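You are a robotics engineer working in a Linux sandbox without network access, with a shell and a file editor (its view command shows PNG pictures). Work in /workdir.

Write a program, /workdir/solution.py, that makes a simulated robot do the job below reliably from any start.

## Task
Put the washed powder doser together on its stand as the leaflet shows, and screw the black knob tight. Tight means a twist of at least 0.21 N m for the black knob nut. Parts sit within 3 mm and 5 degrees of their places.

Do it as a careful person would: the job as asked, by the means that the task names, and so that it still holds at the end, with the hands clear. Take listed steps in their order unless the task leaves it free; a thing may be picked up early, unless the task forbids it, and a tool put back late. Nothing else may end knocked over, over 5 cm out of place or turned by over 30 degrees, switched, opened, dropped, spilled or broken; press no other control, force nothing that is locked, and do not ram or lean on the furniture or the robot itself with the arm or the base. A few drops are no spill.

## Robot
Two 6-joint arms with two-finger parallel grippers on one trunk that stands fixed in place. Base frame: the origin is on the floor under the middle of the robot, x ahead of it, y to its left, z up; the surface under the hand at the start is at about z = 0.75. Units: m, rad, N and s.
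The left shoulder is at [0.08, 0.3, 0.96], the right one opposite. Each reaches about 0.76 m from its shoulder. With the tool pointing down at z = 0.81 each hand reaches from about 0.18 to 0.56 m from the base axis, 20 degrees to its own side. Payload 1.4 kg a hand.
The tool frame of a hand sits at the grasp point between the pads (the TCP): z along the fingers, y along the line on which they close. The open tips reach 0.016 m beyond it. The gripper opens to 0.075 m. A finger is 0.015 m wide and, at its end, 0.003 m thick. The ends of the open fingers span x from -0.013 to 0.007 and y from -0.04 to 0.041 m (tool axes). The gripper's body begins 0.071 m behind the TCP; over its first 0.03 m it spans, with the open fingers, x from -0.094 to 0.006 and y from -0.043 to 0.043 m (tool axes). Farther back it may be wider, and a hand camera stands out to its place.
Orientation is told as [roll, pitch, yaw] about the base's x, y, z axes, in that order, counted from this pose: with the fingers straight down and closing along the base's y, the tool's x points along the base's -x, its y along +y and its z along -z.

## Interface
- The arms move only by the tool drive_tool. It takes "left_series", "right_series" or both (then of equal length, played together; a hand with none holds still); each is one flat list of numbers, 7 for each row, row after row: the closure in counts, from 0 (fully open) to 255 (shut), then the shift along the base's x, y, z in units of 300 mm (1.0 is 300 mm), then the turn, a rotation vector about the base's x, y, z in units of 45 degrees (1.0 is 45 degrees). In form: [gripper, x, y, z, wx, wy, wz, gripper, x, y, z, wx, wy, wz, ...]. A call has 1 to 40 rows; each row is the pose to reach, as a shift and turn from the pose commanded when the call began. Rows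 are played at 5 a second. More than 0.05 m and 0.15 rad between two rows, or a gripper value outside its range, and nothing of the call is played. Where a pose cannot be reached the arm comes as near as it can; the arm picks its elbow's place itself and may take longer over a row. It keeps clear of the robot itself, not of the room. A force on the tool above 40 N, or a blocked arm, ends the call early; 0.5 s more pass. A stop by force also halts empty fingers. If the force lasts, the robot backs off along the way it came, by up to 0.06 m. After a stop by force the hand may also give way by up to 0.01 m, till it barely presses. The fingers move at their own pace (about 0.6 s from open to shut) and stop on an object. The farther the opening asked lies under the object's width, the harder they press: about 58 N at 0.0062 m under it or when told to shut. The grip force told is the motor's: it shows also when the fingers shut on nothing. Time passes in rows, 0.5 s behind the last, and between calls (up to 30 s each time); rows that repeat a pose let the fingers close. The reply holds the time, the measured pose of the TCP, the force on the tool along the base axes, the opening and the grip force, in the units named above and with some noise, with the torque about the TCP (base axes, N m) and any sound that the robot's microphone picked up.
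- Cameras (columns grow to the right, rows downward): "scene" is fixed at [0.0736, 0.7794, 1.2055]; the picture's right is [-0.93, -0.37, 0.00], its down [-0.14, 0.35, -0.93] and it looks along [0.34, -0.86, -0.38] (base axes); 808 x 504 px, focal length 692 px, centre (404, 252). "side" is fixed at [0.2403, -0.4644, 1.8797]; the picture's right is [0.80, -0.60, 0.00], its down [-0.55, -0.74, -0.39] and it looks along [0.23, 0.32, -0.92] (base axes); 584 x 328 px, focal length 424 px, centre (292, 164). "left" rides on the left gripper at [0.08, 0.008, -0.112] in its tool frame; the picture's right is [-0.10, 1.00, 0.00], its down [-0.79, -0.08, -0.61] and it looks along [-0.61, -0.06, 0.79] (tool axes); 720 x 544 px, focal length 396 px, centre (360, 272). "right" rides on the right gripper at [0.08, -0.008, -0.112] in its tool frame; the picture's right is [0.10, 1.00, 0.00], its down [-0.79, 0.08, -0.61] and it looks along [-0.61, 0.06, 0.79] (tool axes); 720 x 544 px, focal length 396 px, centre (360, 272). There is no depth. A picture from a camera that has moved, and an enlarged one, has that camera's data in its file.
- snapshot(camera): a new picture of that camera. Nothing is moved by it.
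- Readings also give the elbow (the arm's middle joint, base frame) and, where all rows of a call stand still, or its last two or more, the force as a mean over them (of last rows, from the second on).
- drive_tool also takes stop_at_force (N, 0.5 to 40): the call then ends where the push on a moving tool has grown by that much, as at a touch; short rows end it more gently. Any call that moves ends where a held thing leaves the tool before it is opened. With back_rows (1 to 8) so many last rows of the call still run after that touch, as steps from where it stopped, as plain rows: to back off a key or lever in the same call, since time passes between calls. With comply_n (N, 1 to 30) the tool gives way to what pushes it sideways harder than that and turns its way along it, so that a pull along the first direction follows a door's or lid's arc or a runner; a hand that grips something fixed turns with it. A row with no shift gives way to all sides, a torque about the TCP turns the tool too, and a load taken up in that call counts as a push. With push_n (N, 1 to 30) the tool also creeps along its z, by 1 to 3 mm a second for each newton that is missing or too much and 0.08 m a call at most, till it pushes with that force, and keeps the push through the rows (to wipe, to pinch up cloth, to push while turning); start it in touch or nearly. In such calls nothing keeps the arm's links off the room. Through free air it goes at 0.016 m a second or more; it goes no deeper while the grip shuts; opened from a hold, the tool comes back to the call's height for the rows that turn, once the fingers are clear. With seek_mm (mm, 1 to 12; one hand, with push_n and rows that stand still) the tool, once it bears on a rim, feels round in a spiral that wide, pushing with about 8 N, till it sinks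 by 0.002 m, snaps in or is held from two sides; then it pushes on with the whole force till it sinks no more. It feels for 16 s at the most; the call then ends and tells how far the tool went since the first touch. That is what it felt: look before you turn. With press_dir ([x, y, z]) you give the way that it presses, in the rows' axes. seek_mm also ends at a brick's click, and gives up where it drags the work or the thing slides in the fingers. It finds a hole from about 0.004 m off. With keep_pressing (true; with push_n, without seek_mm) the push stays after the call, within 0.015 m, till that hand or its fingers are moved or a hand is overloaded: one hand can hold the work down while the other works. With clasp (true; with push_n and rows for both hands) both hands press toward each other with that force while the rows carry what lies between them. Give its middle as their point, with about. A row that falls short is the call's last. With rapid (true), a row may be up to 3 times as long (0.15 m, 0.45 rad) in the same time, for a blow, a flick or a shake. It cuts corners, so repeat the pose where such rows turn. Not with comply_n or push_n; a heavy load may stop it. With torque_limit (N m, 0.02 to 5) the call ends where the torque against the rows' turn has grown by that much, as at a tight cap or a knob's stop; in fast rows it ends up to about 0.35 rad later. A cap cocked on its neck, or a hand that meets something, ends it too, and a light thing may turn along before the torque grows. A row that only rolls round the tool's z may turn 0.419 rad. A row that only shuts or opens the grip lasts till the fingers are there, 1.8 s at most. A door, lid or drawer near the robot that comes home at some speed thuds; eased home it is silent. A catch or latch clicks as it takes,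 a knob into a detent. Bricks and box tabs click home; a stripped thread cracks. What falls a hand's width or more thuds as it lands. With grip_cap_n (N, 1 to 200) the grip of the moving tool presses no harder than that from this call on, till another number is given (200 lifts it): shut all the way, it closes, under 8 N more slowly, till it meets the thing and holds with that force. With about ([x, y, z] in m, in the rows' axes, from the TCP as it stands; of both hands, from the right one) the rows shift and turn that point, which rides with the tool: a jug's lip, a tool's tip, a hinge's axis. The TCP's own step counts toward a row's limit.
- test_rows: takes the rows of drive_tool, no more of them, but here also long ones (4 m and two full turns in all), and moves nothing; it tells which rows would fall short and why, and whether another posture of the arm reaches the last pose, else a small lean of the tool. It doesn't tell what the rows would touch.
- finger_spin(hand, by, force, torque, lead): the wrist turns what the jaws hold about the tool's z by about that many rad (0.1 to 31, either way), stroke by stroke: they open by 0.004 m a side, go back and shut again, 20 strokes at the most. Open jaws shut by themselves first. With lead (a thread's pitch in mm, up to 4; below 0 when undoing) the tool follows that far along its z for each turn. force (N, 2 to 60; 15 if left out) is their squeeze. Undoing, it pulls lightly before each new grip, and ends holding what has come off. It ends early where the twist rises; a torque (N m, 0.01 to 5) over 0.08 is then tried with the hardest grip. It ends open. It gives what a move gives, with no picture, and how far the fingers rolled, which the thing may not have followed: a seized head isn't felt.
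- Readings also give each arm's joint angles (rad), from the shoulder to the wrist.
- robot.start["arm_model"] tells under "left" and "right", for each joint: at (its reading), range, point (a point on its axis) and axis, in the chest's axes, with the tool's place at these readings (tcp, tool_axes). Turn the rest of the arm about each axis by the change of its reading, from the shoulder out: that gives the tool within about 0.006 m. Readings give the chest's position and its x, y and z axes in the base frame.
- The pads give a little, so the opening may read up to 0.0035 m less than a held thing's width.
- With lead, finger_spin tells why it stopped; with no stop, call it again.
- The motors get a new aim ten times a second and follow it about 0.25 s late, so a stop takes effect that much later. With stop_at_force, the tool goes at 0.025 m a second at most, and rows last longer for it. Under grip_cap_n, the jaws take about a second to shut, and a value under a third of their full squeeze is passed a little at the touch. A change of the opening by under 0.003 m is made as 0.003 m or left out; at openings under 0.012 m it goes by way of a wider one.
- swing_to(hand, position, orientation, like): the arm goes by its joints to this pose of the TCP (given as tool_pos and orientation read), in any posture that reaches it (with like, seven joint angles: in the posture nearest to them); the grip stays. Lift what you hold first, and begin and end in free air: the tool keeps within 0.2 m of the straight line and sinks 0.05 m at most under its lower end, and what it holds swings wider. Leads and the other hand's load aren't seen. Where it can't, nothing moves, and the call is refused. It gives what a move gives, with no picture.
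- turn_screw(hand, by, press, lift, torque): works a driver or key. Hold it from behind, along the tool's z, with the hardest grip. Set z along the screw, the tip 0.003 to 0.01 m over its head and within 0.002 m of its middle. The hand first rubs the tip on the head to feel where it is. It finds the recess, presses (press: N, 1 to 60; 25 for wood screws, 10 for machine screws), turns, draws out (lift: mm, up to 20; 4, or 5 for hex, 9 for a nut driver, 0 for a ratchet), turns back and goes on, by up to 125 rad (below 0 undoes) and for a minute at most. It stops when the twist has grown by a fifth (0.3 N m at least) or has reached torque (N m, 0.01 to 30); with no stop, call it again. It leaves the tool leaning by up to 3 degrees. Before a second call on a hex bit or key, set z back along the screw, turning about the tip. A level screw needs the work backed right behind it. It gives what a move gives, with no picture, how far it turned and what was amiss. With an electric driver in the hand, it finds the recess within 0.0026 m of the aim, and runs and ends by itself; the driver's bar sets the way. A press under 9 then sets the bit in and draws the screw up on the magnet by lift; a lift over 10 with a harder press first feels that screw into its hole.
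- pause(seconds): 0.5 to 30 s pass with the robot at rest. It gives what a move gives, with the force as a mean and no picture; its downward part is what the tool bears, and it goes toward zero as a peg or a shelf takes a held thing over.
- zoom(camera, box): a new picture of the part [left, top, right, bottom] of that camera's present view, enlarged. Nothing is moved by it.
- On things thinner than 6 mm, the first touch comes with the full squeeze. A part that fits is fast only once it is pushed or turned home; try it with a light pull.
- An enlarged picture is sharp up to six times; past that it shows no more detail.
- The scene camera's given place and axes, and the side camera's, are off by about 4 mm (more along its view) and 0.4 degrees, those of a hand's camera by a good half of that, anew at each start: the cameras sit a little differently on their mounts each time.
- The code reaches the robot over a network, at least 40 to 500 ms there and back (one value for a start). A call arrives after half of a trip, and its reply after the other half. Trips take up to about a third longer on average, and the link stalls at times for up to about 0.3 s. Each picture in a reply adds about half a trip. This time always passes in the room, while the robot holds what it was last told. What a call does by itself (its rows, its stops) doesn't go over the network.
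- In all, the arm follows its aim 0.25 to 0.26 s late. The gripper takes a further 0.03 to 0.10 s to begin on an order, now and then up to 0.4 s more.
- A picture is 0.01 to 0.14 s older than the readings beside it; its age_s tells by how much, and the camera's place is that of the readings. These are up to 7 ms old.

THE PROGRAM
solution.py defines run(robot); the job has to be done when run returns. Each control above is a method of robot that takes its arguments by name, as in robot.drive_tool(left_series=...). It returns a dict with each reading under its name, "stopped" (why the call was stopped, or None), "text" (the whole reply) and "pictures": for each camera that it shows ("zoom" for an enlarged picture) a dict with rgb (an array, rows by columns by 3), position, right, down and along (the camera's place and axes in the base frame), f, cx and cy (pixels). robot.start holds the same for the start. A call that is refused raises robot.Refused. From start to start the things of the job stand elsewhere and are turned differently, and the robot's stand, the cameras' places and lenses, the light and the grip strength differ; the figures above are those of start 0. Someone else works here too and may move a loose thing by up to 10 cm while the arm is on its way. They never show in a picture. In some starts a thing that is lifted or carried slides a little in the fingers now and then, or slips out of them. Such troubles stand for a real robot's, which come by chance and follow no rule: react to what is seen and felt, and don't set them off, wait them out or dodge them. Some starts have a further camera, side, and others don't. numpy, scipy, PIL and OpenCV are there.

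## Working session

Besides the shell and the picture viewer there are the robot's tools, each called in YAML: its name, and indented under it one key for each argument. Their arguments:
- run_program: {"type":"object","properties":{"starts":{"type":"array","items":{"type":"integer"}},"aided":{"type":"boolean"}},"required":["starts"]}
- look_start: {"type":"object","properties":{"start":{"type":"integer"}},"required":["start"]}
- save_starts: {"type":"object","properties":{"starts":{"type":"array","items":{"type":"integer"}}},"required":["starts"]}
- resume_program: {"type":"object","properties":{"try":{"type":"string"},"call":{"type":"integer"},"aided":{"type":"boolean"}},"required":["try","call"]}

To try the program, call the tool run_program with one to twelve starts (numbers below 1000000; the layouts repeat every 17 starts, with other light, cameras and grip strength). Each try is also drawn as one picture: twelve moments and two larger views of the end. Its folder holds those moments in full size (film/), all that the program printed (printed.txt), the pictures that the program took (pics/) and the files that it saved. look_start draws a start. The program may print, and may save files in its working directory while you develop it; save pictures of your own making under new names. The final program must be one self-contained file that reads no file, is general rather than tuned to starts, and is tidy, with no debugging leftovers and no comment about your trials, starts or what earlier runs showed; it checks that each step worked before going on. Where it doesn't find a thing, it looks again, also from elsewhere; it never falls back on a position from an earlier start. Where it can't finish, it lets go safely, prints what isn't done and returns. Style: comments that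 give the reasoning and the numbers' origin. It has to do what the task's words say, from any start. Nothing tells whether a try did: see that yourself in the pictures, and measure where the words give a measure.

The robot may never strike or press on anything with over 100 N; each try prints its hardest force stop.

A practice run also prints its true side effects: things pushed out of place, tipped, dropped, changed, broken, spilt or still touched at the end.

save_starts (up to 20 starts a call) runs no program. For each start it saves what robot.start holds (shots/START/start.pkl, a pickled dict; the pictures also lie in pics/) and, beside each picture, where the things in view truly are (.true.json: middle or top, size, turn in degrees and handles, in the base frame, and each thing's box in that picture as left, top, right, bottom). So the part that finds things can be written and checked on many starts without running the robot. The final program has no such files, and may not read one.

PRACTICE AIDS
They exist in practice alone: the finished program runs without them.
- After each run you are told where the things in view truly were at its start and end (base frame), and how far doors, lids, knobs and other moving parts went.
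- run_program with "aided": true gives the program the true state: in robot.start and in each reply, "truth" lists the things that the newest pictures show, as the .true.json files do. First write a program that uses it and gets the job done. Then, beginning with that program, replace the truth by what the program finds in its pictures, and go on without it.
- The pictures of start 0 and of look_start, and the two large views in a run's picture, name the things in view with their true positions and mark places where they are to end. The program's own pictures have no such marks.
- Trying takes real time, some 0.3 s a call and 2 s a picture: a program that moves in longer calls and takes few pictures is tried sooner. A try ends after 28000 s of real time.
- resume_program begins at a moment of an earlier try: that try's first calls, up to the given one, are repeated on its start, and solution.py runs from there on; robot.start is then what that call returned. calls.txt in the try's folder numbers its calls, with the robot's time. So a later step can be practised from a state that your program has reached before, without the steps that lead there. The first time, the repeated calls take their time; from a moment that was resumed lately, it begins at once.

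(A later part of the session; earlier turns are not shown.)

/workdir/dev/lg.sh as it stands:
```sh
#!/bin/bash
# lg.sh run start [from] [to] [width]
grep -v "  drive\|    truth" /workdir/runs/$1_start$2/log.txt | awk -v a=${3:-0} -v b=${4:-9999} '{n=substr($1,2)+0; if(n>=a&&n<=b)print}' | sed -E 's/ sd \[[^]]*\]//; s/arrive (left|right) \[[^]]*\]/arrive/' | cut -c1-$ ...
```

```bash
cd /workdir; cat src/4_workplace.py
```

```text
# ------------------------------------------------------------------------------------ workplace

ROOMY = 30 * MM  # gaps beyond this aren't told apart
GOOD_FIT = 0.6   # share of edge points found; a true match has about 0.8, a chance one 0.4
# Points on the left half of the table whose views between them show all of that half.  The first
# two show most of it.
SPOTS = [(0.43, 0.14), (0.45, 0.44), (0.36, 0.3), (0.6, 0.3), (0.6, 0.05), (0.58, 0.58), (0.38, 0.6), (0.36, 0.02)]


def gap(points, bodies, table=True):
    """Least distance of the points from these bodies and from the table."""
    least = min(ROOMY, points[:, 2].min() - TABLE) if table else ROOMY
    for body in bodies:
        near = points[np.linalg.norm(points - body.middle, axis=1) < body.shape.extent + ROOMY]
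        if len(near):
            least = min(least, body.shape.clearance(apply(inverse(body.T), near)))
    return least


def gap_between(balls, others):
    distances = np.linalg.norm(balls[0][:, None] - others[0], axis=2)
    return (distances - balls[1][:, None] - others[1]).min()


def viewpoint(arm, point, azimuth, elevation, distance):
    """A tool pose whose camera has the point 17 degrees off the tool's z, clear of the fingers."""
    R = tool_axes(azimuth, 73 * DEG - elevation)
    eye = point - distance * (heading(azimuth) * np.cos(elevation) - UP * np.sin(elevation))
    return pose(eye - R @ arm.mount[:3, 3], R)


class Workplace:
    """Both arms and all that is known of the table: the stand, the loose parts, the fitted ones."""

    def __init__(self, robot):
        self.arms = [Arm(robot, "left"), Arm(robot, "right")]
        self.stand, self.backdrop = None, None
        self.loose, self.fitted = [], []
        self.sightings = []  # (arm, its angles, its camera's pose in the stand's frame, covariance)

    def other(self, arm):
        return self.arms[arm is self.arms[0]]

    def built(self):
        return [self.stand, *self.fitted] if self.stand else []

    def obstacles(self, but=None):
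        return [body for body in (*self.built(), self.backdrop, *self.loose) if body and body is not but]

    def scene(self):
        """All that can hide something in a picture."""
        return self.built() + self.loose

    def hands(self):
        return [Body(hand_shape(round(arm.opening, 3)), Frame(arm.pose)) for arm in self.arms]

    # Getting about

    def room(self, arm, q, opening):
        """The least gap that the hand and its load leave to anything at these angles."""
        T = arm.pose_at(q)
        points = apply(T, hand_points(round(opening, 3)))
        if arm.load:
            points = np.vstack([points, apply(T @ arm.grasp, arm.load.shape.points)])
        other = self.other(arm)
        return min(gap(points, self.obstacles()), gap_between(arm.balls(q), other.balls(other.q)))

    def raised(self, arm, q, height):
        """Angles with the tool lifted to this height, drawn back where its reach ends."""
        T = arm.pose_at(q)
        for back in np.arange(0, 0.16, 0.02):
            above = arm.angles(shifted(T, UP * max(height - T[2, 3], 0) - back * heading(arm.bearing(T[:3, 3]))), q)
            if above is not None:
                return above
        return q

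    def route(self, arm, goal):
        """A path of angles to the goal that keeps 15 mm clear, by the lowest way that does."""
        need = min(15 * MM, *(self.room(arm, q, arm.opening) - 2 * MM for q in (arm.q, goal)))
        ways = [[]]
        for height in TABLE + np.array([0.1, 0.18, 0.24, 0.3]):
            up, over = self.raised(arm, arm.q, height), self.raised(arm, goal, height)
            ways += [[up], [over], [up, over]]
        ways.append([up, self.parked(arm), over])
        for way in ways:
            path = []
            for a, b in zip([arm.q, *way], [*way, goal]):
                step = step_between(arm.pose_at(a), arm.pose_at(b))
                length = max(np.linalg.norm(step[:3]), 0.3 * np.linalg.norm(step[3:]), 0.2 * np.abs(b - a).max())
                if length > MM:
                    path += list(a + np.outer(eased(2 + int(length / 0.022)), b - a))
            if all(self.room(arm, q, arm.opening) > need for q in path[len(path) // 2:] + path[:len(path) // 2]):
                return path
        return None

    def travel(self, arm, goal):
        """Go to these angles through free air; the other arm makes room if it has to."""
        other = self.other(arm)
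        path = self.route(arm, goal) if gap_between(arm.balls(goal), other.balls(other.q)) > 10 * MM else None
        if path is None and not other.load:
            self.clear(other)
            path = self.route(arm, goal)
        if path is None:
            raise Trouble("there is no free way for the %s hand" % arm.name)
        return arm.follow(path) if path else None

    def clear(self, arm):
        """Take an arm out of the way."""
        if np.abs(arm.q - self.parked(arm)).max() > 0.1:
            arm.follow(self.route(arm, self.parked(arm)) or [arm.q])

    def parked(self, arm):
        """Angles that have the hand high up on its own side."""
        return arm.angles(pose([0.33, arm.side * 0.38, 1.02], tool_axes(arm.side * 10 * DEG, 30 * DEG)))

    # Seeing

    def look(self, arm, at=None, width=None):
        """A view from a hand's camera; enlarged, if a point and a width (m) to show are given."""
        box = None
        if at is not None:
            lens, at = arm.lens, apply(inverse(arm.pose @ arm.mount), at)
            half = lens.size / 2 * min(1, lens.scale(at) * width / lens.size[0])
            middle = np.clip(lens.project(at), half, lens.size - half)
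            box = [int(x) for x in (*(middle - half), *(middle + half))]
        return View(arm.picture(box), Frame(arm.pose @ arm.mount), arm, self.hands())

    def face(self, arm, point, azimuth=0.0, elevation=60, distance=0.37):
        """Turn a hand's camera on a point, from lower down where the arm can't reach so high."""
        for lower in range(0, elevation - 12, 3):
            q = arm.angles(viewpoint(arm, point, azimuth, (elevation - lower) * DEG, distance + lower * 4 * MM))
            if q is not None and gap(apply(arm.pose_at(q), hand_points(FULLY_OPEN)), self.obstacles()) > 20 * MM:
                self.travel(arm, q)
                return True
        return False

    def find_fingers(self, arm, views):
        """Correct the camera's place on the hand by where the open fingers show in its pictures."""
        views = [copy.copy(view) for view in views]
        for view in views:
            view.frame, view.hands = Frame(arm.given_mount), []
        fingers = Body(finger_outline(arm.opening), Frame(np.eye(4)))
        slide(views, fingers, (), grid(*[(8 * MM, MM)] * 3), 0.7 * MM)
        fingers.frame.expect(fingers.T, spread(3 * MM, 3 * MM, 1e-4, 1e-4))
        share, _ = fit(views, [fingers], reaches=(4, 3, 2, 2))[fingers]
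        note("fingers", arm.name, fingers.T[:3, 3] * 1000, share)  #dev
        if share > 0.35:
            arm.mount = shifted(arm.given_mount, -fingers.T[:3, 3])

    def sight(self, view):
        """Keep where a view that was fitted to the stand had its camera."""
        self.sightings.append((view.arm, view.q, inverse(self.stand.T) @ view.frame.T, view.frame.posterior))

    def calibrate(self, with_stand=False):
        """Find the joints' offsets that explain all sightings, and at first the stand's place too.

        The joints' zeros are off by about 0.03 rad and have 0.002 rad of play; the cameras are
        turned on their mounts by about 0.3 degrees.  The stand is level and of known height.
        """
        doubt = np.r_[np.tile(np.r_[[0.03] * 6, [0.7 * MM] * 3, [0.3 * DEG] * 3], 2), [1 if with_stand else 1e-9] * 3]
        for _ in range(4 if with_stand else 1):
            normal = np.diag(doubt ** -2)
            pull = -normal @ np.concatenate([x for arm in self.arms for x in (arm.offsets, arm.flange)] + [np.zeros(3)])
            for arm, q, seen, covariance in self.sightings:
                tool, seen = arm.pose_at(q), self.stand.T @ seen
                eye, R, first = seen[:3, 3], tool[:3, :3], 12 * self.arms.index(arm)
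                J = np.zeros((6, 27))
                J[:, first:first + 6] = joints = arm.jacobian(q + arm.offsets, eye)
                J[:3, first + 6:first + 9] = R
                J[:, first + 9:first + 12] = np.c_[cross(R.T, eye - tool[:3, 3]), R.T].T
                J[:2, 24:26] = -np.eye(2)
                J[:, 26] = -np.r_[cross(UP, eye - self.stand.T[:3, 3]), UP]
                weight = np.linalg.inv(2 * covariance + 0.002 ** 2 * joints @ joints.T
                                       + spread(0.4 * MM, 0.4 * MM, 0.001, 0.001))
                miss = step_between(tool @ arm.mount, seen)
                weight /= 1 + (miss @ weight @ miss / 30) * (not with_stand)  # a wrong fit counts little
                normal += J.T @ weight @ J
                pull += J.T @ weight @ miss
            step = np.linalg.solve(normal, pull)
            for arm, change in zip(self.arms, step[:24].reshape(2, 12)):
                arm.offsets, arm.flange = arm.offsets + change[:6], arm.flange + change[6:]
            self.stand.frame.T = nudged(self.stand.T, np.r_[step[24:26], 0, 0, 0, step[26]])

    def sight_stand(self, view):
        """Find the stand in a view from an arm that isn't calibrated yet."""
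        T = find_stand(view)
        note("find_stand", view.arm.name, None if T is None else show(T))  #dev
        if T is None:
            return False
        if not self.stand:
            self.stand = Body(STAND, Frame(upright([*T[:2, 3], TABLE + STAND_HEIGHT], yaw_of(T))))
            self.backdrop = Body(BACKDROP, self.stand.frame)
        view.frame.expect(self.stand.T @ inverse(T) @ view.frame.T, spread(0.01, 0.01, 2 * DEG, 2 * DEG))
        view.hands = [Body(hand_shape(FULLY_OPEN), Frame(view.frame.T @ inverse(view.arm.mount)))]
        fit([view], [self.stand], reaches=(3, 2))
        self.sight(view)
        self.calibrate(with_stand=True)
        return True

    def survey(self):
        """Look the table over with both hands: calibrate the arms and find the loose parts."""
        views = []
        for arm in self.arms:  # straight up first: what lies below is not known yet
            arm.move(shifted(arm.pose, [-0.04, 0, 0.09]), pace=0.03)
            self.travel(arm, self.parked(arm))
        for arm in self.arms:
            own = []
            for azimuth, tilt in ((35, 25), (55, 25), (15, 25), (35, 42)):
                T = pose([0.38, arm.side * 0.16, 1.02], tool_axes(-arm.side * azimuth * DEG, tilt * DEG))
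                self.travel(arm, arm.angles(T))
                own.append(self.look(arm))
                if self.sight_stand(own[-1]):
                    break
            else:
                raise Trouble("the stand was not found")
            # Unlike postures tell the joints' offsets apart.
            middle = apply(self.stand.T, [0, 0, 0.01])
            for turned, elevation, distance in ((25, 28, 0.3), (-20, 30, 0.27), (0, 50, 0.33)):
                if self.face(arm, middle, arm.bearing(middle) + arm.side * turned * DEG, elevation, distance):
                    own.append(self.look(arm))
                    self.sight_stand(own[-1])
            for x, y in SPOTS[:2]:
                if self.face(arm, np.array([x, arm.side * y, TABLE])):
                    own.append(self.look(arm))
            self.find_fingers(arm, own)
            views += own
        self.calibrate(with_stand=True)
        note("stand", show(self.stand.T), [(a.offsets * 1000, a.flange * 1000) for a in self.arms])  #dev
        for view in views:
            tool = view.arm.pose_at(view.q)
            view.frame, view.hands = Frame(tool @ view.arm.mount), [Body(hand_shape(FULLY_OPEN), Frame(tool))]
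        self.take_stock(views)

    def missing(self):
        """The kinds of the parts whose place isn't known."""
        wanted = list(ORDER)
        for body in self.fitted + self.loose + [arm.load for arm in self.arms if arm.load]:
            wanted.remove(body.kind)
        return wanted

    def is_free(self, place, radius):
        """Whether a round thing of this radius could stand here without meeting a known one."""
        return gap(np.array([place + UP * 5 * MM, place + UP * 15 * MM]), [self.stand, *self.loose], table=False) \
            > min(radius - 4 * MM, ROOMY - MM)

    def take_stock(self, views):
        """Look for the missing parts in these views, the large ones first, since their hubs and
        holes could pass for small ones.  Every view that shows a place votes on what is there."""
        places = grid((0.28, 2 * MM), (0.74, 2 * MM), 0) + [0.5, 0, TABLE]
        places = places[apply(inverse(self.stand.T), places)[:, 1] < 0.15]
        for kind in sorted(set(self.missing()), key=lambda kind: -kind.shape.extent):
            found = []
            for view in views:
                near = places[np.linalg.norm(places - view.eye, axis=1) < 0.6]
                for place in ring_places(view, kind, self.scene(), near):
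                    if self.is_free(place, kind.girth) and all(np.linalg.norm(place - b.T[:3, 3]) > 8 * MM for b in found):
                        body, share, _ = match_on_table([view], kind, upright(place), self.scene(), 3 * MM, any_yaw=True)
                        if share > GOOD_FIT + 0.05:
                            found.append(body)
            for votes, body in sorted((self.vote(views, body) for body in found), key=lambda vote: -vote[0]):
                note("vote", kind.name, show(body.T), votes)  #dev
                if votes > 15 and kind in self.missing() and self.is_free(body.T[:3, 3], kind.girth):
                    self.loose.append(body)

    def vote(self, views, body):
        """By how many edge points a part's fits beat a bare pass, and the best of those fits."""
        votes = []
        for view in views:
            if len(visible_edges(view, body, self.scene())[0]) > 40:
                again, share, count = match_on_table([view], body.kind, body.T, self.scene(), 4 * MM, any_yaw=view.shows(view.project(body.middle), 60))
                votes.append((count * (share - GOOD_FIT), again))
        return sum(vote for vote, _ in votes), max(votes, key=lambda vote: vote[0], default=(0, body))[1]

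    def search(self, kind, near=None):
        """Look over the table, from a point outward, till no part is missing.

        Only a part of this kind has to be found; the others are wanted so as to keep clear of them.
        """
        spots = [np.array([x, side * y, TABLE]) for x, y in SPOTS[2:] + SPOTS[:2] for side in (-1, 1)]
        if near is not None:
            spots = sorted(spots + [np.r_[near[:2], TABLE]], key=lambda spot: np.linalg.norm(spot - near))
        views = []
        for spot in spots:
            arm = self.arms[int(spot[1] < 0)]
            if not self.missing():
                return
            if arm.opening < FULLY_OPEN - 2 * MM:
                arm.open(FULLY_OPEN)
            if self.face(arm, spot, arm.bearing(spot) / 2):
                views.append(self.look(arm))
                self.take_stock(views[-2:])
        if not any(part.kind is kind for part in self.loose):
            raise Trouble("the %s was not found" % kind.name)
```

```bash
cd /workdir; cat src/5_job.py
```

```text
# ------------------------------------------------------------------------------------------ job

GRIP_FORCE = 30        # N; firm for parts of a few hundred grams, mild for the thin hopper
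FINGER_ROOM = 7 * MM   # between an open finger and the part
TWIST = 0.38           # N m over the wrist's own friction: the 0.21 asked, and the reading's error

# How to move a part: with which arm, grip, tilt and azimuth, and the pose it is to end in.
Plan = collections.namedtuple("Plan", "cost arm grip tilt azimuth goal")


class Lost(Trouble):
    """A part is not where it was thought to be, on the table or in the fingers."""

    def __init__(self, part, what):
        super().__init__("the %s %s" % (part.kind.name, what))
        self.place = part.T[:3, 3]


def holding(place, grip, azimuth, tilt):
    """The tool's pose that grips an upright part: the fingers' lowest corners astride its axis."""
    R = tool_axes(azimuth, tilt)
    return pose(place + UP * grip[1] - heading(azimuth) * MM - R @ FINGERTIP, R)


def backed(T, fraction=1.0):
    """On the way by which the hand comes to a part and leaves it: from behind and above."""
    return shifted(T, fraction * (UP * 25 * MM - T[:3, 2] * 35 * MM))


def opening_for(grip):
    return round(min(FULLY_OPEN, 2 * (grip[0] + FINGER_ROOM)), 3)


class Job(Workplace):

    # Planning

    def effort(self, arm, place, grip, azimuth, tilt, lift, obstacles):
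        """How awkward it is to hold a part at a place and to lift it; infinite if it can't be done."""
        T = holding(place, grip, azimuth, tilt)
        q, leeway = None, 1.0
        for at in (T, backed(T), shifted(T, UP * lift)):
            q = arm.angles(at, q)
            if q is None:
                return np.inf
            leeway = min(leeway, arm.leeway(q))
        # The fingertips come close to what lies under them by design, so they are let off 6 mm.
        points = hand_points(opening_for(grip))
        clear = min(gap(apply(at, points) + np.outer(points[:, 2] > 0, UP * 6 * MM), obstacles)
                    for at in (T, backed(T, 0.5), backed(T)))
        if clear < 3 * MM:
            return np.inf
        return (max(0, 12 * MM - clear) / (4 * MM)) ** 2 + (max(0, 0.35 - leeway) / 0.2) ** 2 \
            + abs(wrapped(azimuth - arm.bearing(place))) + abs(tilt - 30 * DEG)

    def plan(self, part, start, goal, lift):
        """The best way to take a part from the pose start to the pose goal, or None.

        Far from the shoulder the tool has to be tilted.  The part stays upright only if the tilt
        is the same at both ends, and a keyed part turns by as much as the tool's azimuth does.
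        """
        kind, obstacles, plans = part.kind, self.obstacles(but=part), []
        for arm, grip, tilt in itertools.product(self.arms, kind.grips, np.arange(15, 66, 5) * DEG):
            def efforts(T, rise, azimuths):
                return [self.effort(arm, T[:3, 3], grip, a, tilt, rise, obstacles) for a in azimuths]

            # The hand's reach is longest straight ahead.
            if any(arm.angles(holding(T[:3, 3] + UP * rise, grip, arm.bearing(T[:3, 3]), tilt)) is None
                   for T, rise in ((start, 0.04), (goal, lift))):
                continue
            fan = np.arange(-60, 61, 6 if kind.period else 15) * DEG
            takes = arm.bearing(start[:3, 3]) + fan
            taking = efforts(start, 0.04, takes)
            if kind.period:
                turned = yaw_of(goal) - yaw_of(start)
                for cost, take in zip(taking, takes):
                    put = arm.bearing(goal[:3, 3]) + wrapped(take + turned - arm.bearing(goal[:3, 3]), kind.period)
                    if cost < np.inf:
                        plans.append((cost + efforts(goal, lift, [put])[0], arm, grip, tilt, take, put))
            else:
                puts = arm.bearing(goal[:3, 3]) + fan
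                # The knob is put on from the right, which leaves room for its first turn.
                putting = efforts(goal, lift, puts) + (fan[-1] - fan) * 2.5 * (kind is KNOB)
                plans.append((min(taking) + min(putting), arm, grip, tilt, takes[np.argmin(taking)], puts[np.argmin(putting)]))
        cost, arm, grip, tilt, take, put = min(plans, key=lambda plan: plan[0], default=(np.inf,) * 6)
        if cost == np.inf:
            return None
        return Plan(cost, arm, grip, tilt, take, upright(goal[:3, 3], yaw_of(start) + put - take))

    def seat(self, kind):
        """The next part of this kind as it is to end up.  Cups and top plate go with the wheel."""
        wheel = next((body for body in self.fitted if body.kind is WHEEL), None)
        if kind is CUP:  # from the rear to the front, so that no cup is in the hand's way
            seats = [Body(kind.shape, wheel.frame, pose(np.r_[hole, 0] * MM + kind.seat - WHEEL.seat), kind)
                     for hole in CUP_HOLES]
            seats = [seat for seat in seats if all(np.linalg.norm(seat.middle - b.middle) > 0.02 for b in self.fitted)]
            return max(seats, key=lambda seat: np.linalg.norm(seat.middle - self.arms[1].pivots[0]))
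        if kind is YELLOW:
            return Body(kind.shape, wheel.frame, pose(kind.seat - WHEEL.seat), kind)
        return Body(kind.shape, Frame(self.stand.T @ pose(kind.seat)), kind=kind)

    # Taking a part from the table

    def recheck(self, arm, part, reach):
        """Look at a part again from close by and note where it is now."""
        view = self.look(arm)
        scene = [body for body in self.scene() if body is not part]
        seen, share, count = match_on_table([view], part.kind, part.T, scene, reach, any_yaw=False)
        note("recheck", part.kind.name, show(seen.T), "was", show(part.T), share, count)  #dev
        overlay([view], [seen], scene, "recheck")  #dev
        if share < GOOD_FIT:
            self.loose.remove(part)
            raise Lost(part, "is no longer where it was seen")
        part.frame.T = seen.T

    def pick(self, part, plan):
        arm, yaw = plan.arm, yaw_of(part.T)

        def grasp_pose():
            turned = wrapped(yaw_of(part.T) - yaw, part.kind.period) if part.kind.period else 0
            return holding(part.T[:3, 3], plan.grip, plan.azimuth + turned, plan.tilt)

        arm.open(opening_for(plan.grip))
        self.travel(arm, arm.angles(backed(grasp_pose())))
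        self.recheck(arm, part, 10 * MM)
        onward = grasp_pose()[:3, 3] - backed(grasp_pose())[:3, 3]
        onward /= np.linalg.norm(onward)
        arm.arrive(backed(grasp_pose(), 0.6), onward, within=2 * MM, tries=2)
        if arm.opening - 2 * plan.grip[0] < FINGER_ROOM:  # the hopper leaves 1.5 mm a side
            for _ in range(3):
                self.recheck(arm, part, 4 * MM)
                if abs(step_between(arm.pose, backed(grasp_pose(), 0.6))[:3] @ arm.pose[:3, 1]) < 0.8 * MM:
                    break
                arm.arrive(backed(grasp_pose(), 0.6), onward, tries=1)
        arm.move(grasp_pose(), touching=True)
        for _ in range(3):
            self.recheck(arm, part, 4 * MM)
            miss = step_between(arm.pose, grasp_pose())[:3]
            note("grasp miss", miss * 1000)  #dev
            if np.linalg.norm(miss[:2]) < 2.5 * MM and abs(miss[2]) < 1.8 * MM:
                break
            arm.arrive(grasp_pose(), onward, tries=1)
        arm.shut(GRIP_FORCE)
        if abs(arm.opening - 2 * plan.grip[0] + 1.5 * MM) > 3.5 * MM:
            self.let_go(arm, plan.grip)
            self.loose.remove(part)
            raise Lost(part, "was not between the fingers")
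        self.loose.remove(part)
        arm.load, arm.grasp = part, inverse(arm.pose) @ part.T
        arm.grasp[1, 3] = 0  # the fingers have centred it
        arm.width = arm.opening
        arm.move(shifted(arm.pose, UP * 0.035))
        self.check_grip(arm)

    def check_grip(self, arm):
        if arm.opening < arm.width - 4 * MM:
            part, arm.load = arm.load, None
            part.frame.T = arm.pose @ arm.grasp
            raise Lost(part, "slipped out of the fingers")

    def let_go(self, arm, grip):
        arm.relax()
        arm.open(opening_for(grip))
        arm.move(backed(arm.pose, 0.3), pace=0.006)
        arm.move(backed(arm.pose, 0.7))

    # Putting a part on the stand

    def attend(self, watcher, part):
        """Bring the free hand's camera to where it sees the held part across the other's view."""
        worker = self.other(watcher)
        part.frame.T = worker.pose @ worker.grasp
        points, hiders = apply(part.T, part.shape.points[::3]), self.scene() + self.hands()
        hiders.pop(len(self.scene()) + self.arms.index(watcher))
        point, best = part.T[:3, 3] - UP * 0.015, (0, None)
        for turned, elevation, distance in itertools.product((-45, -30, -15, 0, 15), (22, 32), (0.28, 0.34, 0.42)):
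            azimuth = watcher.bearing(point) + watcher.side * turned * DEG
            T = viewpoint(watcher, point, azimuth, elevation * DEG, distance)
            q = watcher.angles(T)
            if q is not None and self.room(watcher, q, FULLY_OPEN) > 25 * MM:
                across = abs(heading(azimuth) @ worker.pose[:3, 1])
                merit = unhidden(points, apply(T, watcher.mount[:3, 3]), hiders).mean() * (0.3 + across) \
                    * (1 + elevation / 100 - distance) * (1.1 if np.abs(q - watcher.q).max() < 0.25 else 1)
                best = max(best, (merit, q), key=lambda choice: choice[0])
        if best[1] is None:
            raise Trouble("there is no place from which to watch the stand")
        if watcher.opening < FULLY_OPEN - 2 * MM:
            watcher.open(FULLY_OPEN)
        self.travel(watcher, best[1])

    def measure(self, part, arms, doubt):
        """Fit a part at the stand, with the cameras, to the stand and to what is on it already.

        doubt is the covariance of its present pose.  Returns the share of its edges found.
        """
        middle = (apply(self.stand.T, [0, 0, 0.015]) + part.middle) / 2
        views = [self.look(arm) if arm.load else self.look(arm, middle, 0.27) for arm in arms]
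        built, scene = [body for body in self.built() if body is not part], self.scene() + [part]
        for view in views:
            view.frame.expect(view.frame.T, spread(2 * MM, 2 * MM, 0.3 * DEG, 0.3 * DEG))
            before = view.frame.T
            fit([view], built, scene, reaches=(10, 7, 5))
            for hand in view.hands:  # they are known relative to the camera, not to the stand
                hand.frame.T = view.frame.T @ inverse(before) @ hand.T
            if view.arm.load is part:
                part.frame.T = view.frame.T @ inverse(before) @ part.T
        expected = part.T
        slide(views, part, scene, grid(*[(4 * MM, MM)] * 3), 0.7 * MM)
        found = part.T
        part.frame.expect(expected, doubt)
        part.frame.T = found
        for wheel in built:
            if wheel.kind is WHEEL:  # nothing keeps it from turning
                wheel.frame.expect(wheel.T, spread(1e-6, 1e-6, 1e-6, 1 * DEG))
        shares = fit(views, [part, *built], scene, reaches=(5, 4, 3, 2, 2, 2))
        for body in [part, *built]:
            body.frame.covariance = None
        note("measure", part.kind.name, show(inverse(self.stand.T) @ part.T), "sd", np.sqrt(np.diag(part.frame.posterior)) * 1000,  #dev
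             "moved", step_between(expected, part.T) * 1000, [(round(float(s), 2), int(n)) for s, n in shares.values()], [step_between(v.frame.prior, v.frame.T) * 1000 for v in views])  #dev
        overlay(views, [part, *built], scene, "measure")  #dev
        if shares[self.stand][0] > GOOD_FIT:
            for view in views:
                self.sight(view)
        return shares[part][0]

    def watch(self, arm):
        """Find by both cameras where the held part is, and so how it sits in the fingers."""
        self.check_grip(arm)
        part = arm.load
        part.frame.T = arm.pose @ arm.grasp
        share = self.measure(part, self.arms, spread(3 * MM, 3 * MM, 2 * DEG, 2 * DEG if part.kind.period else 1e-4))
        if share < GOOD_FIT - 0.1:
            raise Trouble("the %s can't be made out in the fingers" % part.kind.name)
        arm.grasp = inverse(arm.pose) @ part.T

    def put_on(self, arm, seat):
        """Line the held part up over its seat and let it down."""
        part, kind = arm.load, arm.load.kind

        def above(height):
            return shifted(seat.T, UP * height) @ inverse(arm.grasp)

        def height():
            return (arm.pose @ arm.grasp)[2, 3] - seat.T[2, 3]

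        self.travel(arm, arm.angles(above(kind.entry + 22 * MM), slack=0.03))
        self.check_grip(arm)
        self.attend(self.other(arm), part)
        arm.arrive(above(kind.entry + 8 * MM), within=2 * MM, tries=2)
        for attempt in range(10):
            self.watch(arm)
            miss = step_between(part.T, seat.T)
            aside = np.linalg.norm(miss[:2]) + 0.5 * kind.key * abs(miss[5])
            note("lined up?", miss * 1000, "aside", aside * 1000, "gap", (height() - kind.entry) * 1000)  #dev
            if aside < (1.2 + 0.15 * attempt) * MM and lean_of(part.T) < (1.2 + 0.2 * attempt) * DEG:
                # The fingertips may land on the stand before the part does; it slides the rest.
                floor = max(0, -gap(apply(above(0), hand_points(round(arm.opening, 3))), self.built()))
                if self.lower(arm, lambda: height() - floor) and (kind is not KNOB or self.start_thread(arm, seat)):
                    return
                arm.move(shifted(arm.pose, UP * max(kind.entry + 8 * MM - height(), 0)), touching=True)
            arm.arrive(above(kind.entry + 5 * MM), tries=2)
        raise Trouble("the %s would not go in" % kind.name)

    def lower(self, arm, height):
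        """Let the held part down onto its seat.  Returns whether it got there."""
        entry = arm.load.kind.entry
        while True:
            before = height()
            wanted = max(min(before - 10 * MM, entry - 6 * MM), before - 25 * MM, -3 * MM)
            wanted = -3 * MM if wanted < 5 * MM else wanted
            arm.move(shifted(arm.pose, UP * (wanted - before)), pace=0.005, touching=True)
            self.check_grip(arm)
            note("lowered", before * 1000, wanted * 1000, height() * 1000)  #dev
            if height() > max(wanted + 2.5 * MM, 1.5 * MM):
                before = height()
                arm.wiggle(10 * MM, 3 * MM)
                self.check_grip(arm)
                note("wiggled", before * 1000, height() * 1000)  #dev
                if height() > max(before - 2 * MM, 2.5 * MM):
                    return False
            if height() < 2.5 * MM:
                return True

    # The knob

    def sweep(self, arm, tilt):
        """The longest clockwise run of azimuths in which the open hand can be at the knob."""
        top, grip = self.stand.T @ pose(KNOB.seat), KNOB.grips[0]
        obstacles = [body for body in self.obstacles() if body.kind is not KNOB]
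        points = hand_points(opening_for(grip))

        def possible(azimuth):
            high, low = (holding(top[:3, 3] - UP * down, grip, azimuth, tilt) for down in (-5 * MM, THREAD))
            q = arm.angles(high, slack=-0.08)
            return q is not None and gap(apply(low, points) + np.outer(points[:, 2] > 0, UP * 4 * MM), obstacles) > 7 * MM

        azimuths = arm.bearing(top[:3, 3]) + np.arange(80, -81, -4) * DEG
        return max((list(run) for ok, run in itertools.groupby(azimuths, possible) if ok), key=len, default=[])

    def swing(self, arm, T, angle, touching):
        """Carry the tool from the pose T round the knob's post, counterclockwise by the angle."""
        post, path = self.stand.T @ pose(KNOB.seat), [arm.q]
        for turned in np.linspace(0, angle, 2 + int(abs(angle) / 0.13))[1:]:
            path.append(arm.angles(post @ upright((0, 0, 0), turned) @ inverse(post) @ T, path[-1], slack=0.045))
            if path[-1] is None:
                raise Trouble("the hand can't go round the knob")
        arm.follow(path[1:], touching)

    def start_thread(self, arm, seat):
        """Give the held knob its first turn, pressing lightly.  Returns whether it sits square."""
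        self.clear(self.other(arm))
        T = arm.pose
        azimuth, tilt = np.arctan2(T[1, 2], T[0, 2]), np.arccos(-T[2, 2])
        self.swing(arm, shifted(T, -UP * 3 * MM), min([azimuth, *self.sweep(arm, tilt)]) - azimuth, touching=True)
        self.check_grip(arm)
        knob = Body(KNOB.shape, Frame(seat.T), kind=KNOB)
        share = self.measure(knob, [arm], spread(2 * MM, 3 * MM, 2 * DEG, 1e-4))
        if share > GOOD_FIT and knob.T[2, 3] < seat.T[2, 3] + 1.5 * MM and lean_of(knob.T) < 3 * DEG:
            return True
        arm.move(shifted(arm.pose, UP * 15 * MM), touching=True)
        arm.move(shifted(T, UP * 15 * MM))
        self.attend(self.other(arm), arm.load)
        return False

    def tighten(self):
        """Screw the knob down, stroke by stroke.

        Out there the fingers can't point straight down, so the wrist can't spin the knob;
        instead the tilted hand swings round the post, lets go, and swings back.
        """
        knob, grip = self.fitted[-1], KNOB.grips[0]
        post = apply(self.stand.T, KNOB.seat - UP * THREAD)
        arm, tilt, azimuths = max(((arm, tilt, self.sweep(arm, tilt)) for arm in self.arms for tilt in np.arange(40, 66, 5) * DEG),
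                                  key=lambda choice: len(choice[2]))
        if len(azimuths) < 6:
            raise Trouble("no hand has room to turn the knob")
        first, stroke = azimuths[0], min(azimuths[0] - azimuths[-1], 85 * DEG)
        advance = LEAD * stroke / (2 * np.pi)
        note("TIGHTEN", arm.name, tilt / DEG, first / DEG, stroke / DEG)  #dev

        def at(turned, height):
            return holding(post + UP * height, grip, first - turned, tilt)

        self.clear(self.other(arm))
        arm.open(opening_for(grip))
        self.travel(arm, arm.angles(backed(at(0, THREAD), 0.7), slack=0.045))
        arm.move(at(0, THREAD))
        left, frictions = THREAD, []
        for count in range(int(2 * THREAD / advance)):
            if count % 5 == 0 or left < 3 * advance:
                knob.frame.T = upright(post + UP * left)
                if self.measure(knob, [arm], spread(1 * MM, 3 * MM, 1 * DEG, 1e-4)) < GOOD_FIT - 0.1:
                    self.let_go(arm, grip)
                    raise Lost(self.fitted.pop(), "is not on its post")
                note("LEFT", left * 1000, (knob.T[2, 3] - post[2]) * 1000)  #dev
                left = knob.T[2, 3] - post[2]
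            # While the knob runs free the grip is light, so that it would slip before it strips.
            # Then the twist is read every 8 degrees, in which it grows by about 0.15 N m.
            free = left > advance + 0.25 * MM
            arm.shut(GRIP_FORCE if free else 1.5 * GRIP_FORCE)
            steps = np.linspace(0, stroke, 2 if free else 2 + int(stroke / (8 * DEG)))
            for before, after in zip(steps, steps[1:]):
                self.swing(arm, at(before, left - 1.5 * MM), before - after, touching=True)
                if free or not frictions:
                    frictions.append(arm.torque[2])
                elif arm.torque[2] - np.median(frictions) > TWIST:
                    note("TIGHT", arm.torque[2], np.median(frictions))  #dev
                    return self.let_go(arm, grip)
            left -= advance
            arm.open(opening_for(grip))
            self.swing(arm, at(stroke, max(left, 0)), stroke, touching=False)
        self.let_go(arm, grip)
        raise Trouble("the knob did not come tight")

    # The whole job

    def assemble(self, kind):
        """Put one part in its place and see that it is there."""
        seat = self.seat(kind)
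        options = [(self.plan(part, part.T, seat.T, kind.entry + 24 * MM), part) for part in self.loose if part.kind is kind]
        plan, part = min((o for o in options if o[0]), key=lambda o: o[0].cost, default=(None, None))
        if plan is None:
            raise Trouble("no hand can bring the %s to the stand" % kind.name)
        note("PLAN", kind.name, plan.cost, plan.arm.name, plan.grip * 1000, plan.tilt / DEG, plan.azimuth / DEG, show(plan.goal))  #dev
        seat.offset = inverse(seat.frame.T) @ plan.goal
        self.pick(part, plan)
        self.put_on(plan.arm, seat)
        self.let_go(plan.arm, plan.grip)
        part.frame.T = seat.T
        if kind is not KNOB:
            share = self.measure(part, self.arms, spread(2 * MM, 3 * MM, 2 * DEG, 3 * DEG if kind.period else 1e-4))
            miss = step_between(seat.T, part.T)
            note("SEATED", kind.name, miss * 1000, share)  #dev
            if share < GOOD_FIT - 0.1 or np.linalg.norm(miss[:3]) > 2.2 * MM or lean_of(part.T) > 3 * DEG:
                raise Trouble("the %s is not seated" % kind.name)
        if kind is WHEEL:
            seat = Body(kind.shape, Frame(upright(seat.T[:3, 3], yaw_of(part.T))), kind=kind)
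        self.fitted.append(seat)
        self.calibrate()

    def step(self, kind):
        """One step of the leaflet; a part that has been moved or has slipped is looked for anew."""
        for attempt in range(6):
            try:
                self.assemble(kind)
                return self.tighten() if kind is KNOB else None
            except Lost as lost:
                note("LOST", lost, lost.place * 1000)  #dev
                self.search(kind, lost.place)
        raise Trouble("the %s was lost again and again" % kind.name)
```

```bash
cd /workdir; dev/lg.sh 013 2 20 | tail -60; ls runs/013_start2 | head -50
```

```text
[41 272s] lined up? [  0.4  -0.1 -43.4  21.4   2.0  -2.9] aside 0.38 gap 7.43
[42 274s] arrive [ 0.1  0.6  1.3 -5.3 -2.3  1.8]
[44 276s] measure outlet spout [  2.1 -39.4   3.6] yaw 73.8 lean 0.5 moved [ 0.0 -0.8  0.6  1.2 -2.7  0.0] [(0.87, 352), (0.93, 1459)] [array([-0.6,  1.6, -0.3,  1.6, -2.
[44 276s] lined up? [ -0.1   2.1 -39.6  -8.4  -1.5   3.5] aside 2.14 gap 3.60
[45 279s] arrive [ 0.5 -0.4  1.1 -0.0 -2.9 -0.2]
[47 280s] measure outlet spout [ -0.2 -41.3   3.8] yaw 74.0 lean 0.2 moved [-0.5  1.2  0.7 -0.6 -1.9  0.0] [(0.85, 352), (0.93, 1467)] [array([-0.6,  1.7, -0.3,  1.4, -2.
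[47 280s] lined up? [  1.2  -0.5 -39.8  -1.3  -3.4   1.3] aside 1.28 gap 3.84
[48 283s] lowered 39.84 29.84 31.70
[49 285s] lowered 31.70 21.70 22.27
[50 287s] lowered 22.27 12.27 13.02
[51 289s] lowered 13.02 -3.00 0.07
[57 295s] measure outlet spout [ -0.7 -40.4 -36.0] yaw 74.0 lean 0.2 moved [-0.2  0.8  0.0  1.6  2.6  0.0] [(0.89, 398), (0.93, 1742)] [array([-0.6,  1.7, -0.4,  1.2, -3.
[57 295s] SEATED outlet spout [-0.2  0.8  0.0  1.6  2.6  0.0] 0.89
[57 295s] CHECKPOINT 1 call 57
[57 296s] PLAN white wear plate 0.81 right [12.0 11.5 28.0] 45.00 30.51 [ 536.2 -197.2  835.0] yaw -102.6 lean 0.0
[61 304s] recheck white wear plate [594.0  17.9 753.3] yaw -67.6 lean 0.5 was [594.9  15.3 751.4] yaw -67.9 lean 0.2 0.96 419.36
[62 305s] arrive [-1.8 -0.5 -1.6 -4.3  4.5  0.0]
[63 306s] arrive [-0.6 -0.8 -0.7 -3.7  4.8 -1.3]
[65 308s] recheck white wear plate [594.2  18.1 753.8] yaw -67.5 lean 0.4 was [594.0  17.9 753.3] yaw -67.6 lean 0.5 0.87 504.39
[65 308s] grasp miss [1.2 0.2 0.5]
[70 326s] arrive [ 0.7  0.4  1.8  2.0 -8.4 -3.7]
[72 328s] measure white wear plate [-0.6 -2.0 63.4] yaw 0.4 lean 0.7 moved [-0.4 -0.0  0.3 -1.9  1.8 -1.0] [(0.82, 929), (0.9, 681), (0.63, 233)] [array([-0.4, -0.1,  1.0
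[72 328s] lined up? [  1.8  -1.0 -63.4   3.8 -11.7  -6.9] aside 2.18 gap 5.86
[73 331s] arrive [ 0.9 -0.2  0.8  2.0 -2.2 -1.8]
[75 333s] measure white wear plate [ 0.2 -1.1 61.8] yaw 0.1 lean 0.2 moved [ 0.7 -1.6  0.6 -1.2 -1.2 -5.6] [(0.83, 929), (0.9, 674), (0.69, 238)] [array([-0.4, -0.2,  1.0
[75 333s] lined up? [  1.1  -0.1 -61.8   2.9  -1.7  -1.5] aside 1.14 gap 4.25
[76 335s] lowered 61.75 51.50 51.91
[77 337s] lowered 51.91 41.91 42.86
[78 339s] lowered 42.86 32.86 32.72
[79 341s] lowered 32.72 22.72 23.19
[80 343s] lowered 23.19 13.19 13.65
[81 346s] lowered 13.65 -3.00 0.24
[87 353s] measure white wear plate [-0.4  0.4  0.3] yaw -0.2 lean 0.0 moved [ 0.5  0.3  0.3 -0.1  0.4 -4.0] [(0.94, 804), (0.94, 888), (0.51, 257)] [array([-0.4, -0.1,  0
[87 353s] SEATED white wear plate [ 0.5  0.3  0.3 -0.1  0.4 -4.0] 0.94
[87 353s] CHECKPOINT 2 call 87
[87 354s] PLAN blue cup wheel 0.85 right [18.0 13.5 23.4] 40.00 42.61 [ 536.2 -197.2  843.0] yaw 17.4 lean 0.0
[91 362s] recheck blue cup wheel [527.4 130.8 751.4] yaw 17.9 lean 0.8 was [523.5 126.5 748.4] yaw 20.3 lean 0.5 0.44 539.27
[91 362s] LOST the blue cup wheel is no longer where it was seen [523.5 126.5 748.4]
[94 370s] vote blue cup wheel [522.6 128.7 747.8] yaw 20.5 lean 0.5 112.26
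[94 371s] PLAN blue cup wheel 0.86 right [18.0 13.5 23.4] 40.00 42.82 [ 536.2 -197.2  843.0] yaw 17.4 lean 0.0
[98 379s] recheck blue cup wheel [527.0 132.3 753.1] yaw 20.8 lean 1.2 was [522.6 128.7 747.8] yaw 20.5 lean 0.5 0.50 542.28
[98 379s] LOST the blue cup wheel is no longer where it was seen [522.6 128.7 747.8]
[101 386s] vote blue cup wheel [522.7 128.9 747.5] yaw 20.4 lean 0.5 113.02
[101 388s] PLAN blue cup wheel 0.87 right [18.0 13.5 23.4] 40.00 42.82 [ 536.2 -197.2  843.0] yaw 17.4 lean 0.0
[105 396s] recheck blue cup wheel [527.9 134.5 751.9] yaw 21.0 lean 1.3 was [522.7 128.9 747.5] yaw 20.4 lean 0.5 0.43 541.27
[105 396s] LOST the blue cup wheel is no longer where it was seen [522.7 128.9 747.5]
[108 403s] vote blue cup wheel [522.8 129.0 747.6] yaw 20.4 lean 0.5 114.65
[108 404s] PLAN blue cup wheel 0.87 right [18.0 13.5 23.4] 40.00 42.82 [ 536.2 -197.2  843.0] yaw 17.4 lean 0.0
[112 413s] recheck blue cup wheel [526.8 132.7 752.5] yaw 20.7 lean 1.5 was [522.8 129.0 747.6] yaw 20.4 lean 0.5 0.43 542.04
[112 413s] LOST the blue cup wheel is no longer where it was seen [522.8 129.0 747.6]
[115 420s] vote blue cup wheel [522.9 129.0 747.7] yaw 20.4 lean 0.5 115.12
[115 421s] PLAN blue cup wheel 0.87 right [18.0 13.5 23.4] 40.00 42.81 [ 536.2 -197.2  843.0] yaw 17.4 lean 0.0
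[119 429s] recheck blue cup wheel [528.3 133.3 750.9] yaw 20.0 lean 0.6 was [522.9 129.0 747.7] yaw 20.4 lean 0.5 0.33 532.14
[119 429s] LOST the blue cup wheel is no longer where it was seen [522.9 129.0 747.7]
[122 436s] vote blue cup wheel [523.0 129.0 747.6] yaw 20.5 lean 0.5 111.55
[122 437s] PLAN blue cup wheel 0.87 right [18.0 13.5 23.4] 40.00 42.81 [ 536.2 -197.2  843.0] yaw 17.4 lean 0.0
[126 445s] recheck blue cup wheel [527.6 133.9 750.4] yaw 20.0 lean 0.4 was [523.0 129.0 747.6] yaw 20.5 lean 0.5 0.32 534.14
[126 445s] LOST the blue cup wheel is no longer where it was seen [523.0 129.0 747.6]
[129 452s] vote blue cup wheel [522.8 129.0 747.6] yaw 20.3 lean 0.5 112.87
[129 452s] Traceback (most recent call last):
calls.txt
film
film.png
log.txt
ov_031_recheck.jpg
ov_034_recheck.jpg
ov_041_measure.jpg
ov_044_measure.jpg
ov_047_measure.jpg
ov_057_measure.jpg
ov_061_recheck.jpg
ov_065_recheck.jpg
ov_072_measure.jpg
ov_075_measure.jpg
ov_087_measure.jpg
ov_091_recheck.jpg
ov_098_recheck.jpg
ov_105_recheck.jpg
ov_112_recheck.jpg
ov_119_recheck.jpg
ov_126_recheck.jpg
pics
printed.txt
solution.py
state_0.pkl
state_1.pkl
state_2.pkl
```

```bash
cd /workdir; dev/lg.sh 013 4 | tail -50; echo ======; dev/lg.sh 013 7 | tail -25; echo =====; dev/lg.sh 013 1 | tail -22
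```

```text
[231 638s] arrive [-0.2  0.7  1.2 -0.1 -4.4  4.1]
[233 639s] measure yellow top plate [ 1.5 -0.1 61.7] yaw -119.9 lean 1.5 moved [ 1.6 -2.3  2.0  0.8 16.7  6.0] [(0.96, 948), (0.72, 426), (0.0, 0), (0.53, 192), (0.89, 42
[233 639s] lined up? [ -0.3   1.5 -29.7   7.6 -25.3  -0.3] aside 1.55 gap 4.23
[234 642s] lowered 29.73 19.50 23.08
[235 646s] wiggled 23.08 22.36
[237 649s] arrive [ 1.1 -0.2  3.4  6.7 -5.2 -3.6]
[238 651s] arrive [-1.1  0.6 -4.5 -8.1  4.5 -0.5]
[240 653s] measure yellow top plate [ 1.0  1.0 67.3] yaw -119.8 lean 0.4 moved [ 1.6 -1.9  1.7  5.1  3.8  2.5] [(0.95, 937), (0.71, 431), (0.0, 0), (0.51, 190), (0.92, 46
[240 653s] lined up? [ -1.2   0.7 -35.3  -5.3  -3.1  -2.7] aside 1.45 gap 9.75
[241 655s] lowered 35.25 19.50 24.27
[242 659s] wiggled 24.27 23.80
[244 662s] arrive [-0.9  0.5 -2.0 -1.1  1.0  1.5]
[245 664s] arrive [-0.9 -0.8 -0.5  5.2  3.9  1.2]
[247 666s] measure yellow top plate [ 0.2  1.7 63.3] yaw -119.9 lean 0.3 moved [ 2.0 -2.0  1.9  7.6 -0.6  3.8] [(0.95, 949), (0.72, 418), (0.0, 0), (0.51, 187), (0.89, 43
[247 666s] lined up? [ -1.7  -0.2 -31.3   5.7   0.5   0.2] aside 1.74 gap 5.76
[248 668s] lowered 31.26 19.50 23.55
[249 672s] wiggled 23.55 23.13
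[251 676s] arrive [ 1.0 -1.1 -0.3 -2.5  1.5 -0.5]
[252 678s] arrive [ 0.2  0.2  0.2 -0.4 -1.9  2.3]
[254 680s] measure yellow top plate [ 0.3 -0.2 62.5] yaw -120.0 lean 0.3 moved [ 1.6 -1.7  1.7  8.0  0.0  1.7] [(0.95, 946), (0.71, 418), (0.0, 0), (0.47, 186), (0.9, 429
[254 680s] lined up? [  0.1   0.3 -30.5  -0.2  -5.9   1.4] aside 0.34 gap 4.99
[255 682s] lowered 30.49 19.50 22.76
[256 687s] wiggled 22.76 22.43
[258 690s] arrive [ 0.4  0.4  3.1  0.4 -3.9 -6.7]
[259 692s] arrive [-0.2 -0.8 -2.3  0.7 -1.5  0.9]
[261 693s] measure yellow top plate [-0.5  0.6 64.6] yaw -120.0 lean 0.2 moved [ 1.7 -1.9  1.6  7.3 -3.0  1.4] [(0.96, 945), (0.71, 421), (0.0, 0), (0.48, 189), (0.89, 44
[261 694s] lined up? [ -0.4  -0.6 -32.6   1.4  -2.8   1.1] aside 0.78 gap 7.08
[262 696s] lowered 32.58 19.50 22.50
[263 700s] wiggled 22.50 22.05
[265 703s] arrive [0.8 0.6 0.7 5.1 3.3 5.5]
[266 705s] arrive [-1.3 -1.5  0.3 -2.7 -1.3  3.4]
[268 706s] measure yellow top plate [-0.6  1.6 62.6] yaw -120.1 lean 0.3 moved [ 1.7 -2.3  2.0  7.8 -1.4  1.5] [(0.97, 943), (0.7, 415), (0.0, 0), (0.5, 185), (0.89, 433)
[268 707s] lined up? [ -1.4  -1.0 -30.6  -2.9  -3.5   2.1] aside 1.78 gap 5.12
[269 709s] lowered 30.62 19.50 24.02
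[270 713s] wiggled 24.02 23.60
[272 716s] arrive [ 0.6  0.1  0.1  0.5 -2.1 -3.4]
[272 716s] Traceback (most recent call last):
  File "solution.py", line 1713, in run
    job.step(kind); save(job, str(n + 1))
    ~~~~~~~~^^^^^^
  File "solution.py", line 1627, in step
    self.assemble(kind)
    ~~~~~~~~~~~~~^^^^^^
  File "solution.py", line 1609, in assemble
    self.put_on(plan.arm, seat)
    ~~~~~~~~~~~^^^^^^^^^^^^^^^^
  File "solution.py", line 1484, in put_on
    raise Trouble("the %s would not go in" % kind.name)
<run_path>.Trouble: the yellow top plate would not go in

======
[194 550s] arrive [-0.6 -0.5  1.9 -0.7  0.4  2.2]
[196 552s] measure measuring cup [34.6 21.0 23.3] yaw 78.7 lean 0.1 moved [ 0.1 -2.3  0.6  0.9 -1.3 -0.0] [(0.88, 288), (0.68, 951), (0.45, 25), (0.71, 275), (0.75, 966),
[196 552s] lined up? [ -0.9  -0.3 -14.9  -0.7   0.9  -8.6] aside 0.95 gap 3.29
[197 559s] lowered 14.89 -3.00 10.04
[198 578s] wiggled 10.04 10.44
[200 585s] arrive [ 0.3  0.6  3.1 -5.6 -0.0  2.2]
[201 588s] arrive [ 0.3 -0.8 -3.8  4.4 -2.1 -3.5]
[203 590s] measure measuring cup [29.5 17.2 32.0] yaw 78.9 lean 1.7 moved [-3.6  1.3  3.6 30.1 13.2  0.0] [(0.35, 293), (0.72, 961), (0.74, 7), (0.71, 281), (0.74, 989), 
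[203 590s] Traceback (most recent call last):
  File "solution.py", line 1713, in run
    job.step(kind); save(job, str(n + 1))
    ~~~~~~~~^^^^^^
  File "solution.py", line 1627, in step
    self.assemble(kind)
    ~~~~~~~~~~~~~^^^^^^
  File "solution.py", line 1609, in assemble
    self.put_on(plan.arm, seat)
    ~~~~~~~~~~~^^^^^^^^^^^^^^^^
  File "solution.py", line 1473, in put_on
    self.watch(arm)
    ~~~~~~~~~~^^^^^
  File "solution.py", line 1455, in watch
    raise Trouble("the %s can't be made out in the fingers" % part.kind.name)
<run_path>.Trouble: the measuring cup can't be made out in the fingers

=====
[259 692s] PLAN black knob nut 6.11 right [16.0  9.0 21.0] 55.00 40.00 [667.5 -23.6 893.4] yaw -15.5 lean 0.0
[262 698s] recheck black knob nut [501.0  70.2 749.7] yaw 0.0 lean 0.2 was [499.9  68.9 749.5] yaw 0.0 lean 0.1 0.77 101.41
[263 699s] arrive [-0.9  0.6 -0.0  0.7  0.8 -5.0]
[265 701s] recheck black knob nut [502.1  68.7 750.2] yaw 0.0 lean 0.3 was [501.0  70.2 749.7] yaw 0.0 lean 0.2 0.65 130.46
[265 701s] grasp miss [ 0.4 -0.4  0.4]
[268 711s] Traceback (most recent call last):
  File "solution.py", line 1713, in run
    job.step(kind); save(job, str(n + 1))
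    ~~~~~~~~^^^^^^
  File "solution.py", line 1627, in step
    self.assemble(kind)
    ~~~~~~~~~~~~~^^^^^^
  File "solution.py", line 1609, in assemble
    self.put_on(plan.arm, seat)
    ~~~~~~~~~~~^^^^^^^^^^^^^^^^
  File "solution.py", line 1468, in put_on
    self.travel(arm, arm.angles(above(kind.entry + 22 * MM), slack=0.03))
    ~~~~~~~~~~~^^^^^^^^^^^^^^^^^^^^^^^^^^^^^^^^^^^^^^^^^^^^^^^^^^^^^^^^^^
  File "solution.py", line 1031, in travel
    raise Trouble("there is no free way for the %s hand" % arm.name)
<run_path>.Trouble: there is no free way for the right hand
```

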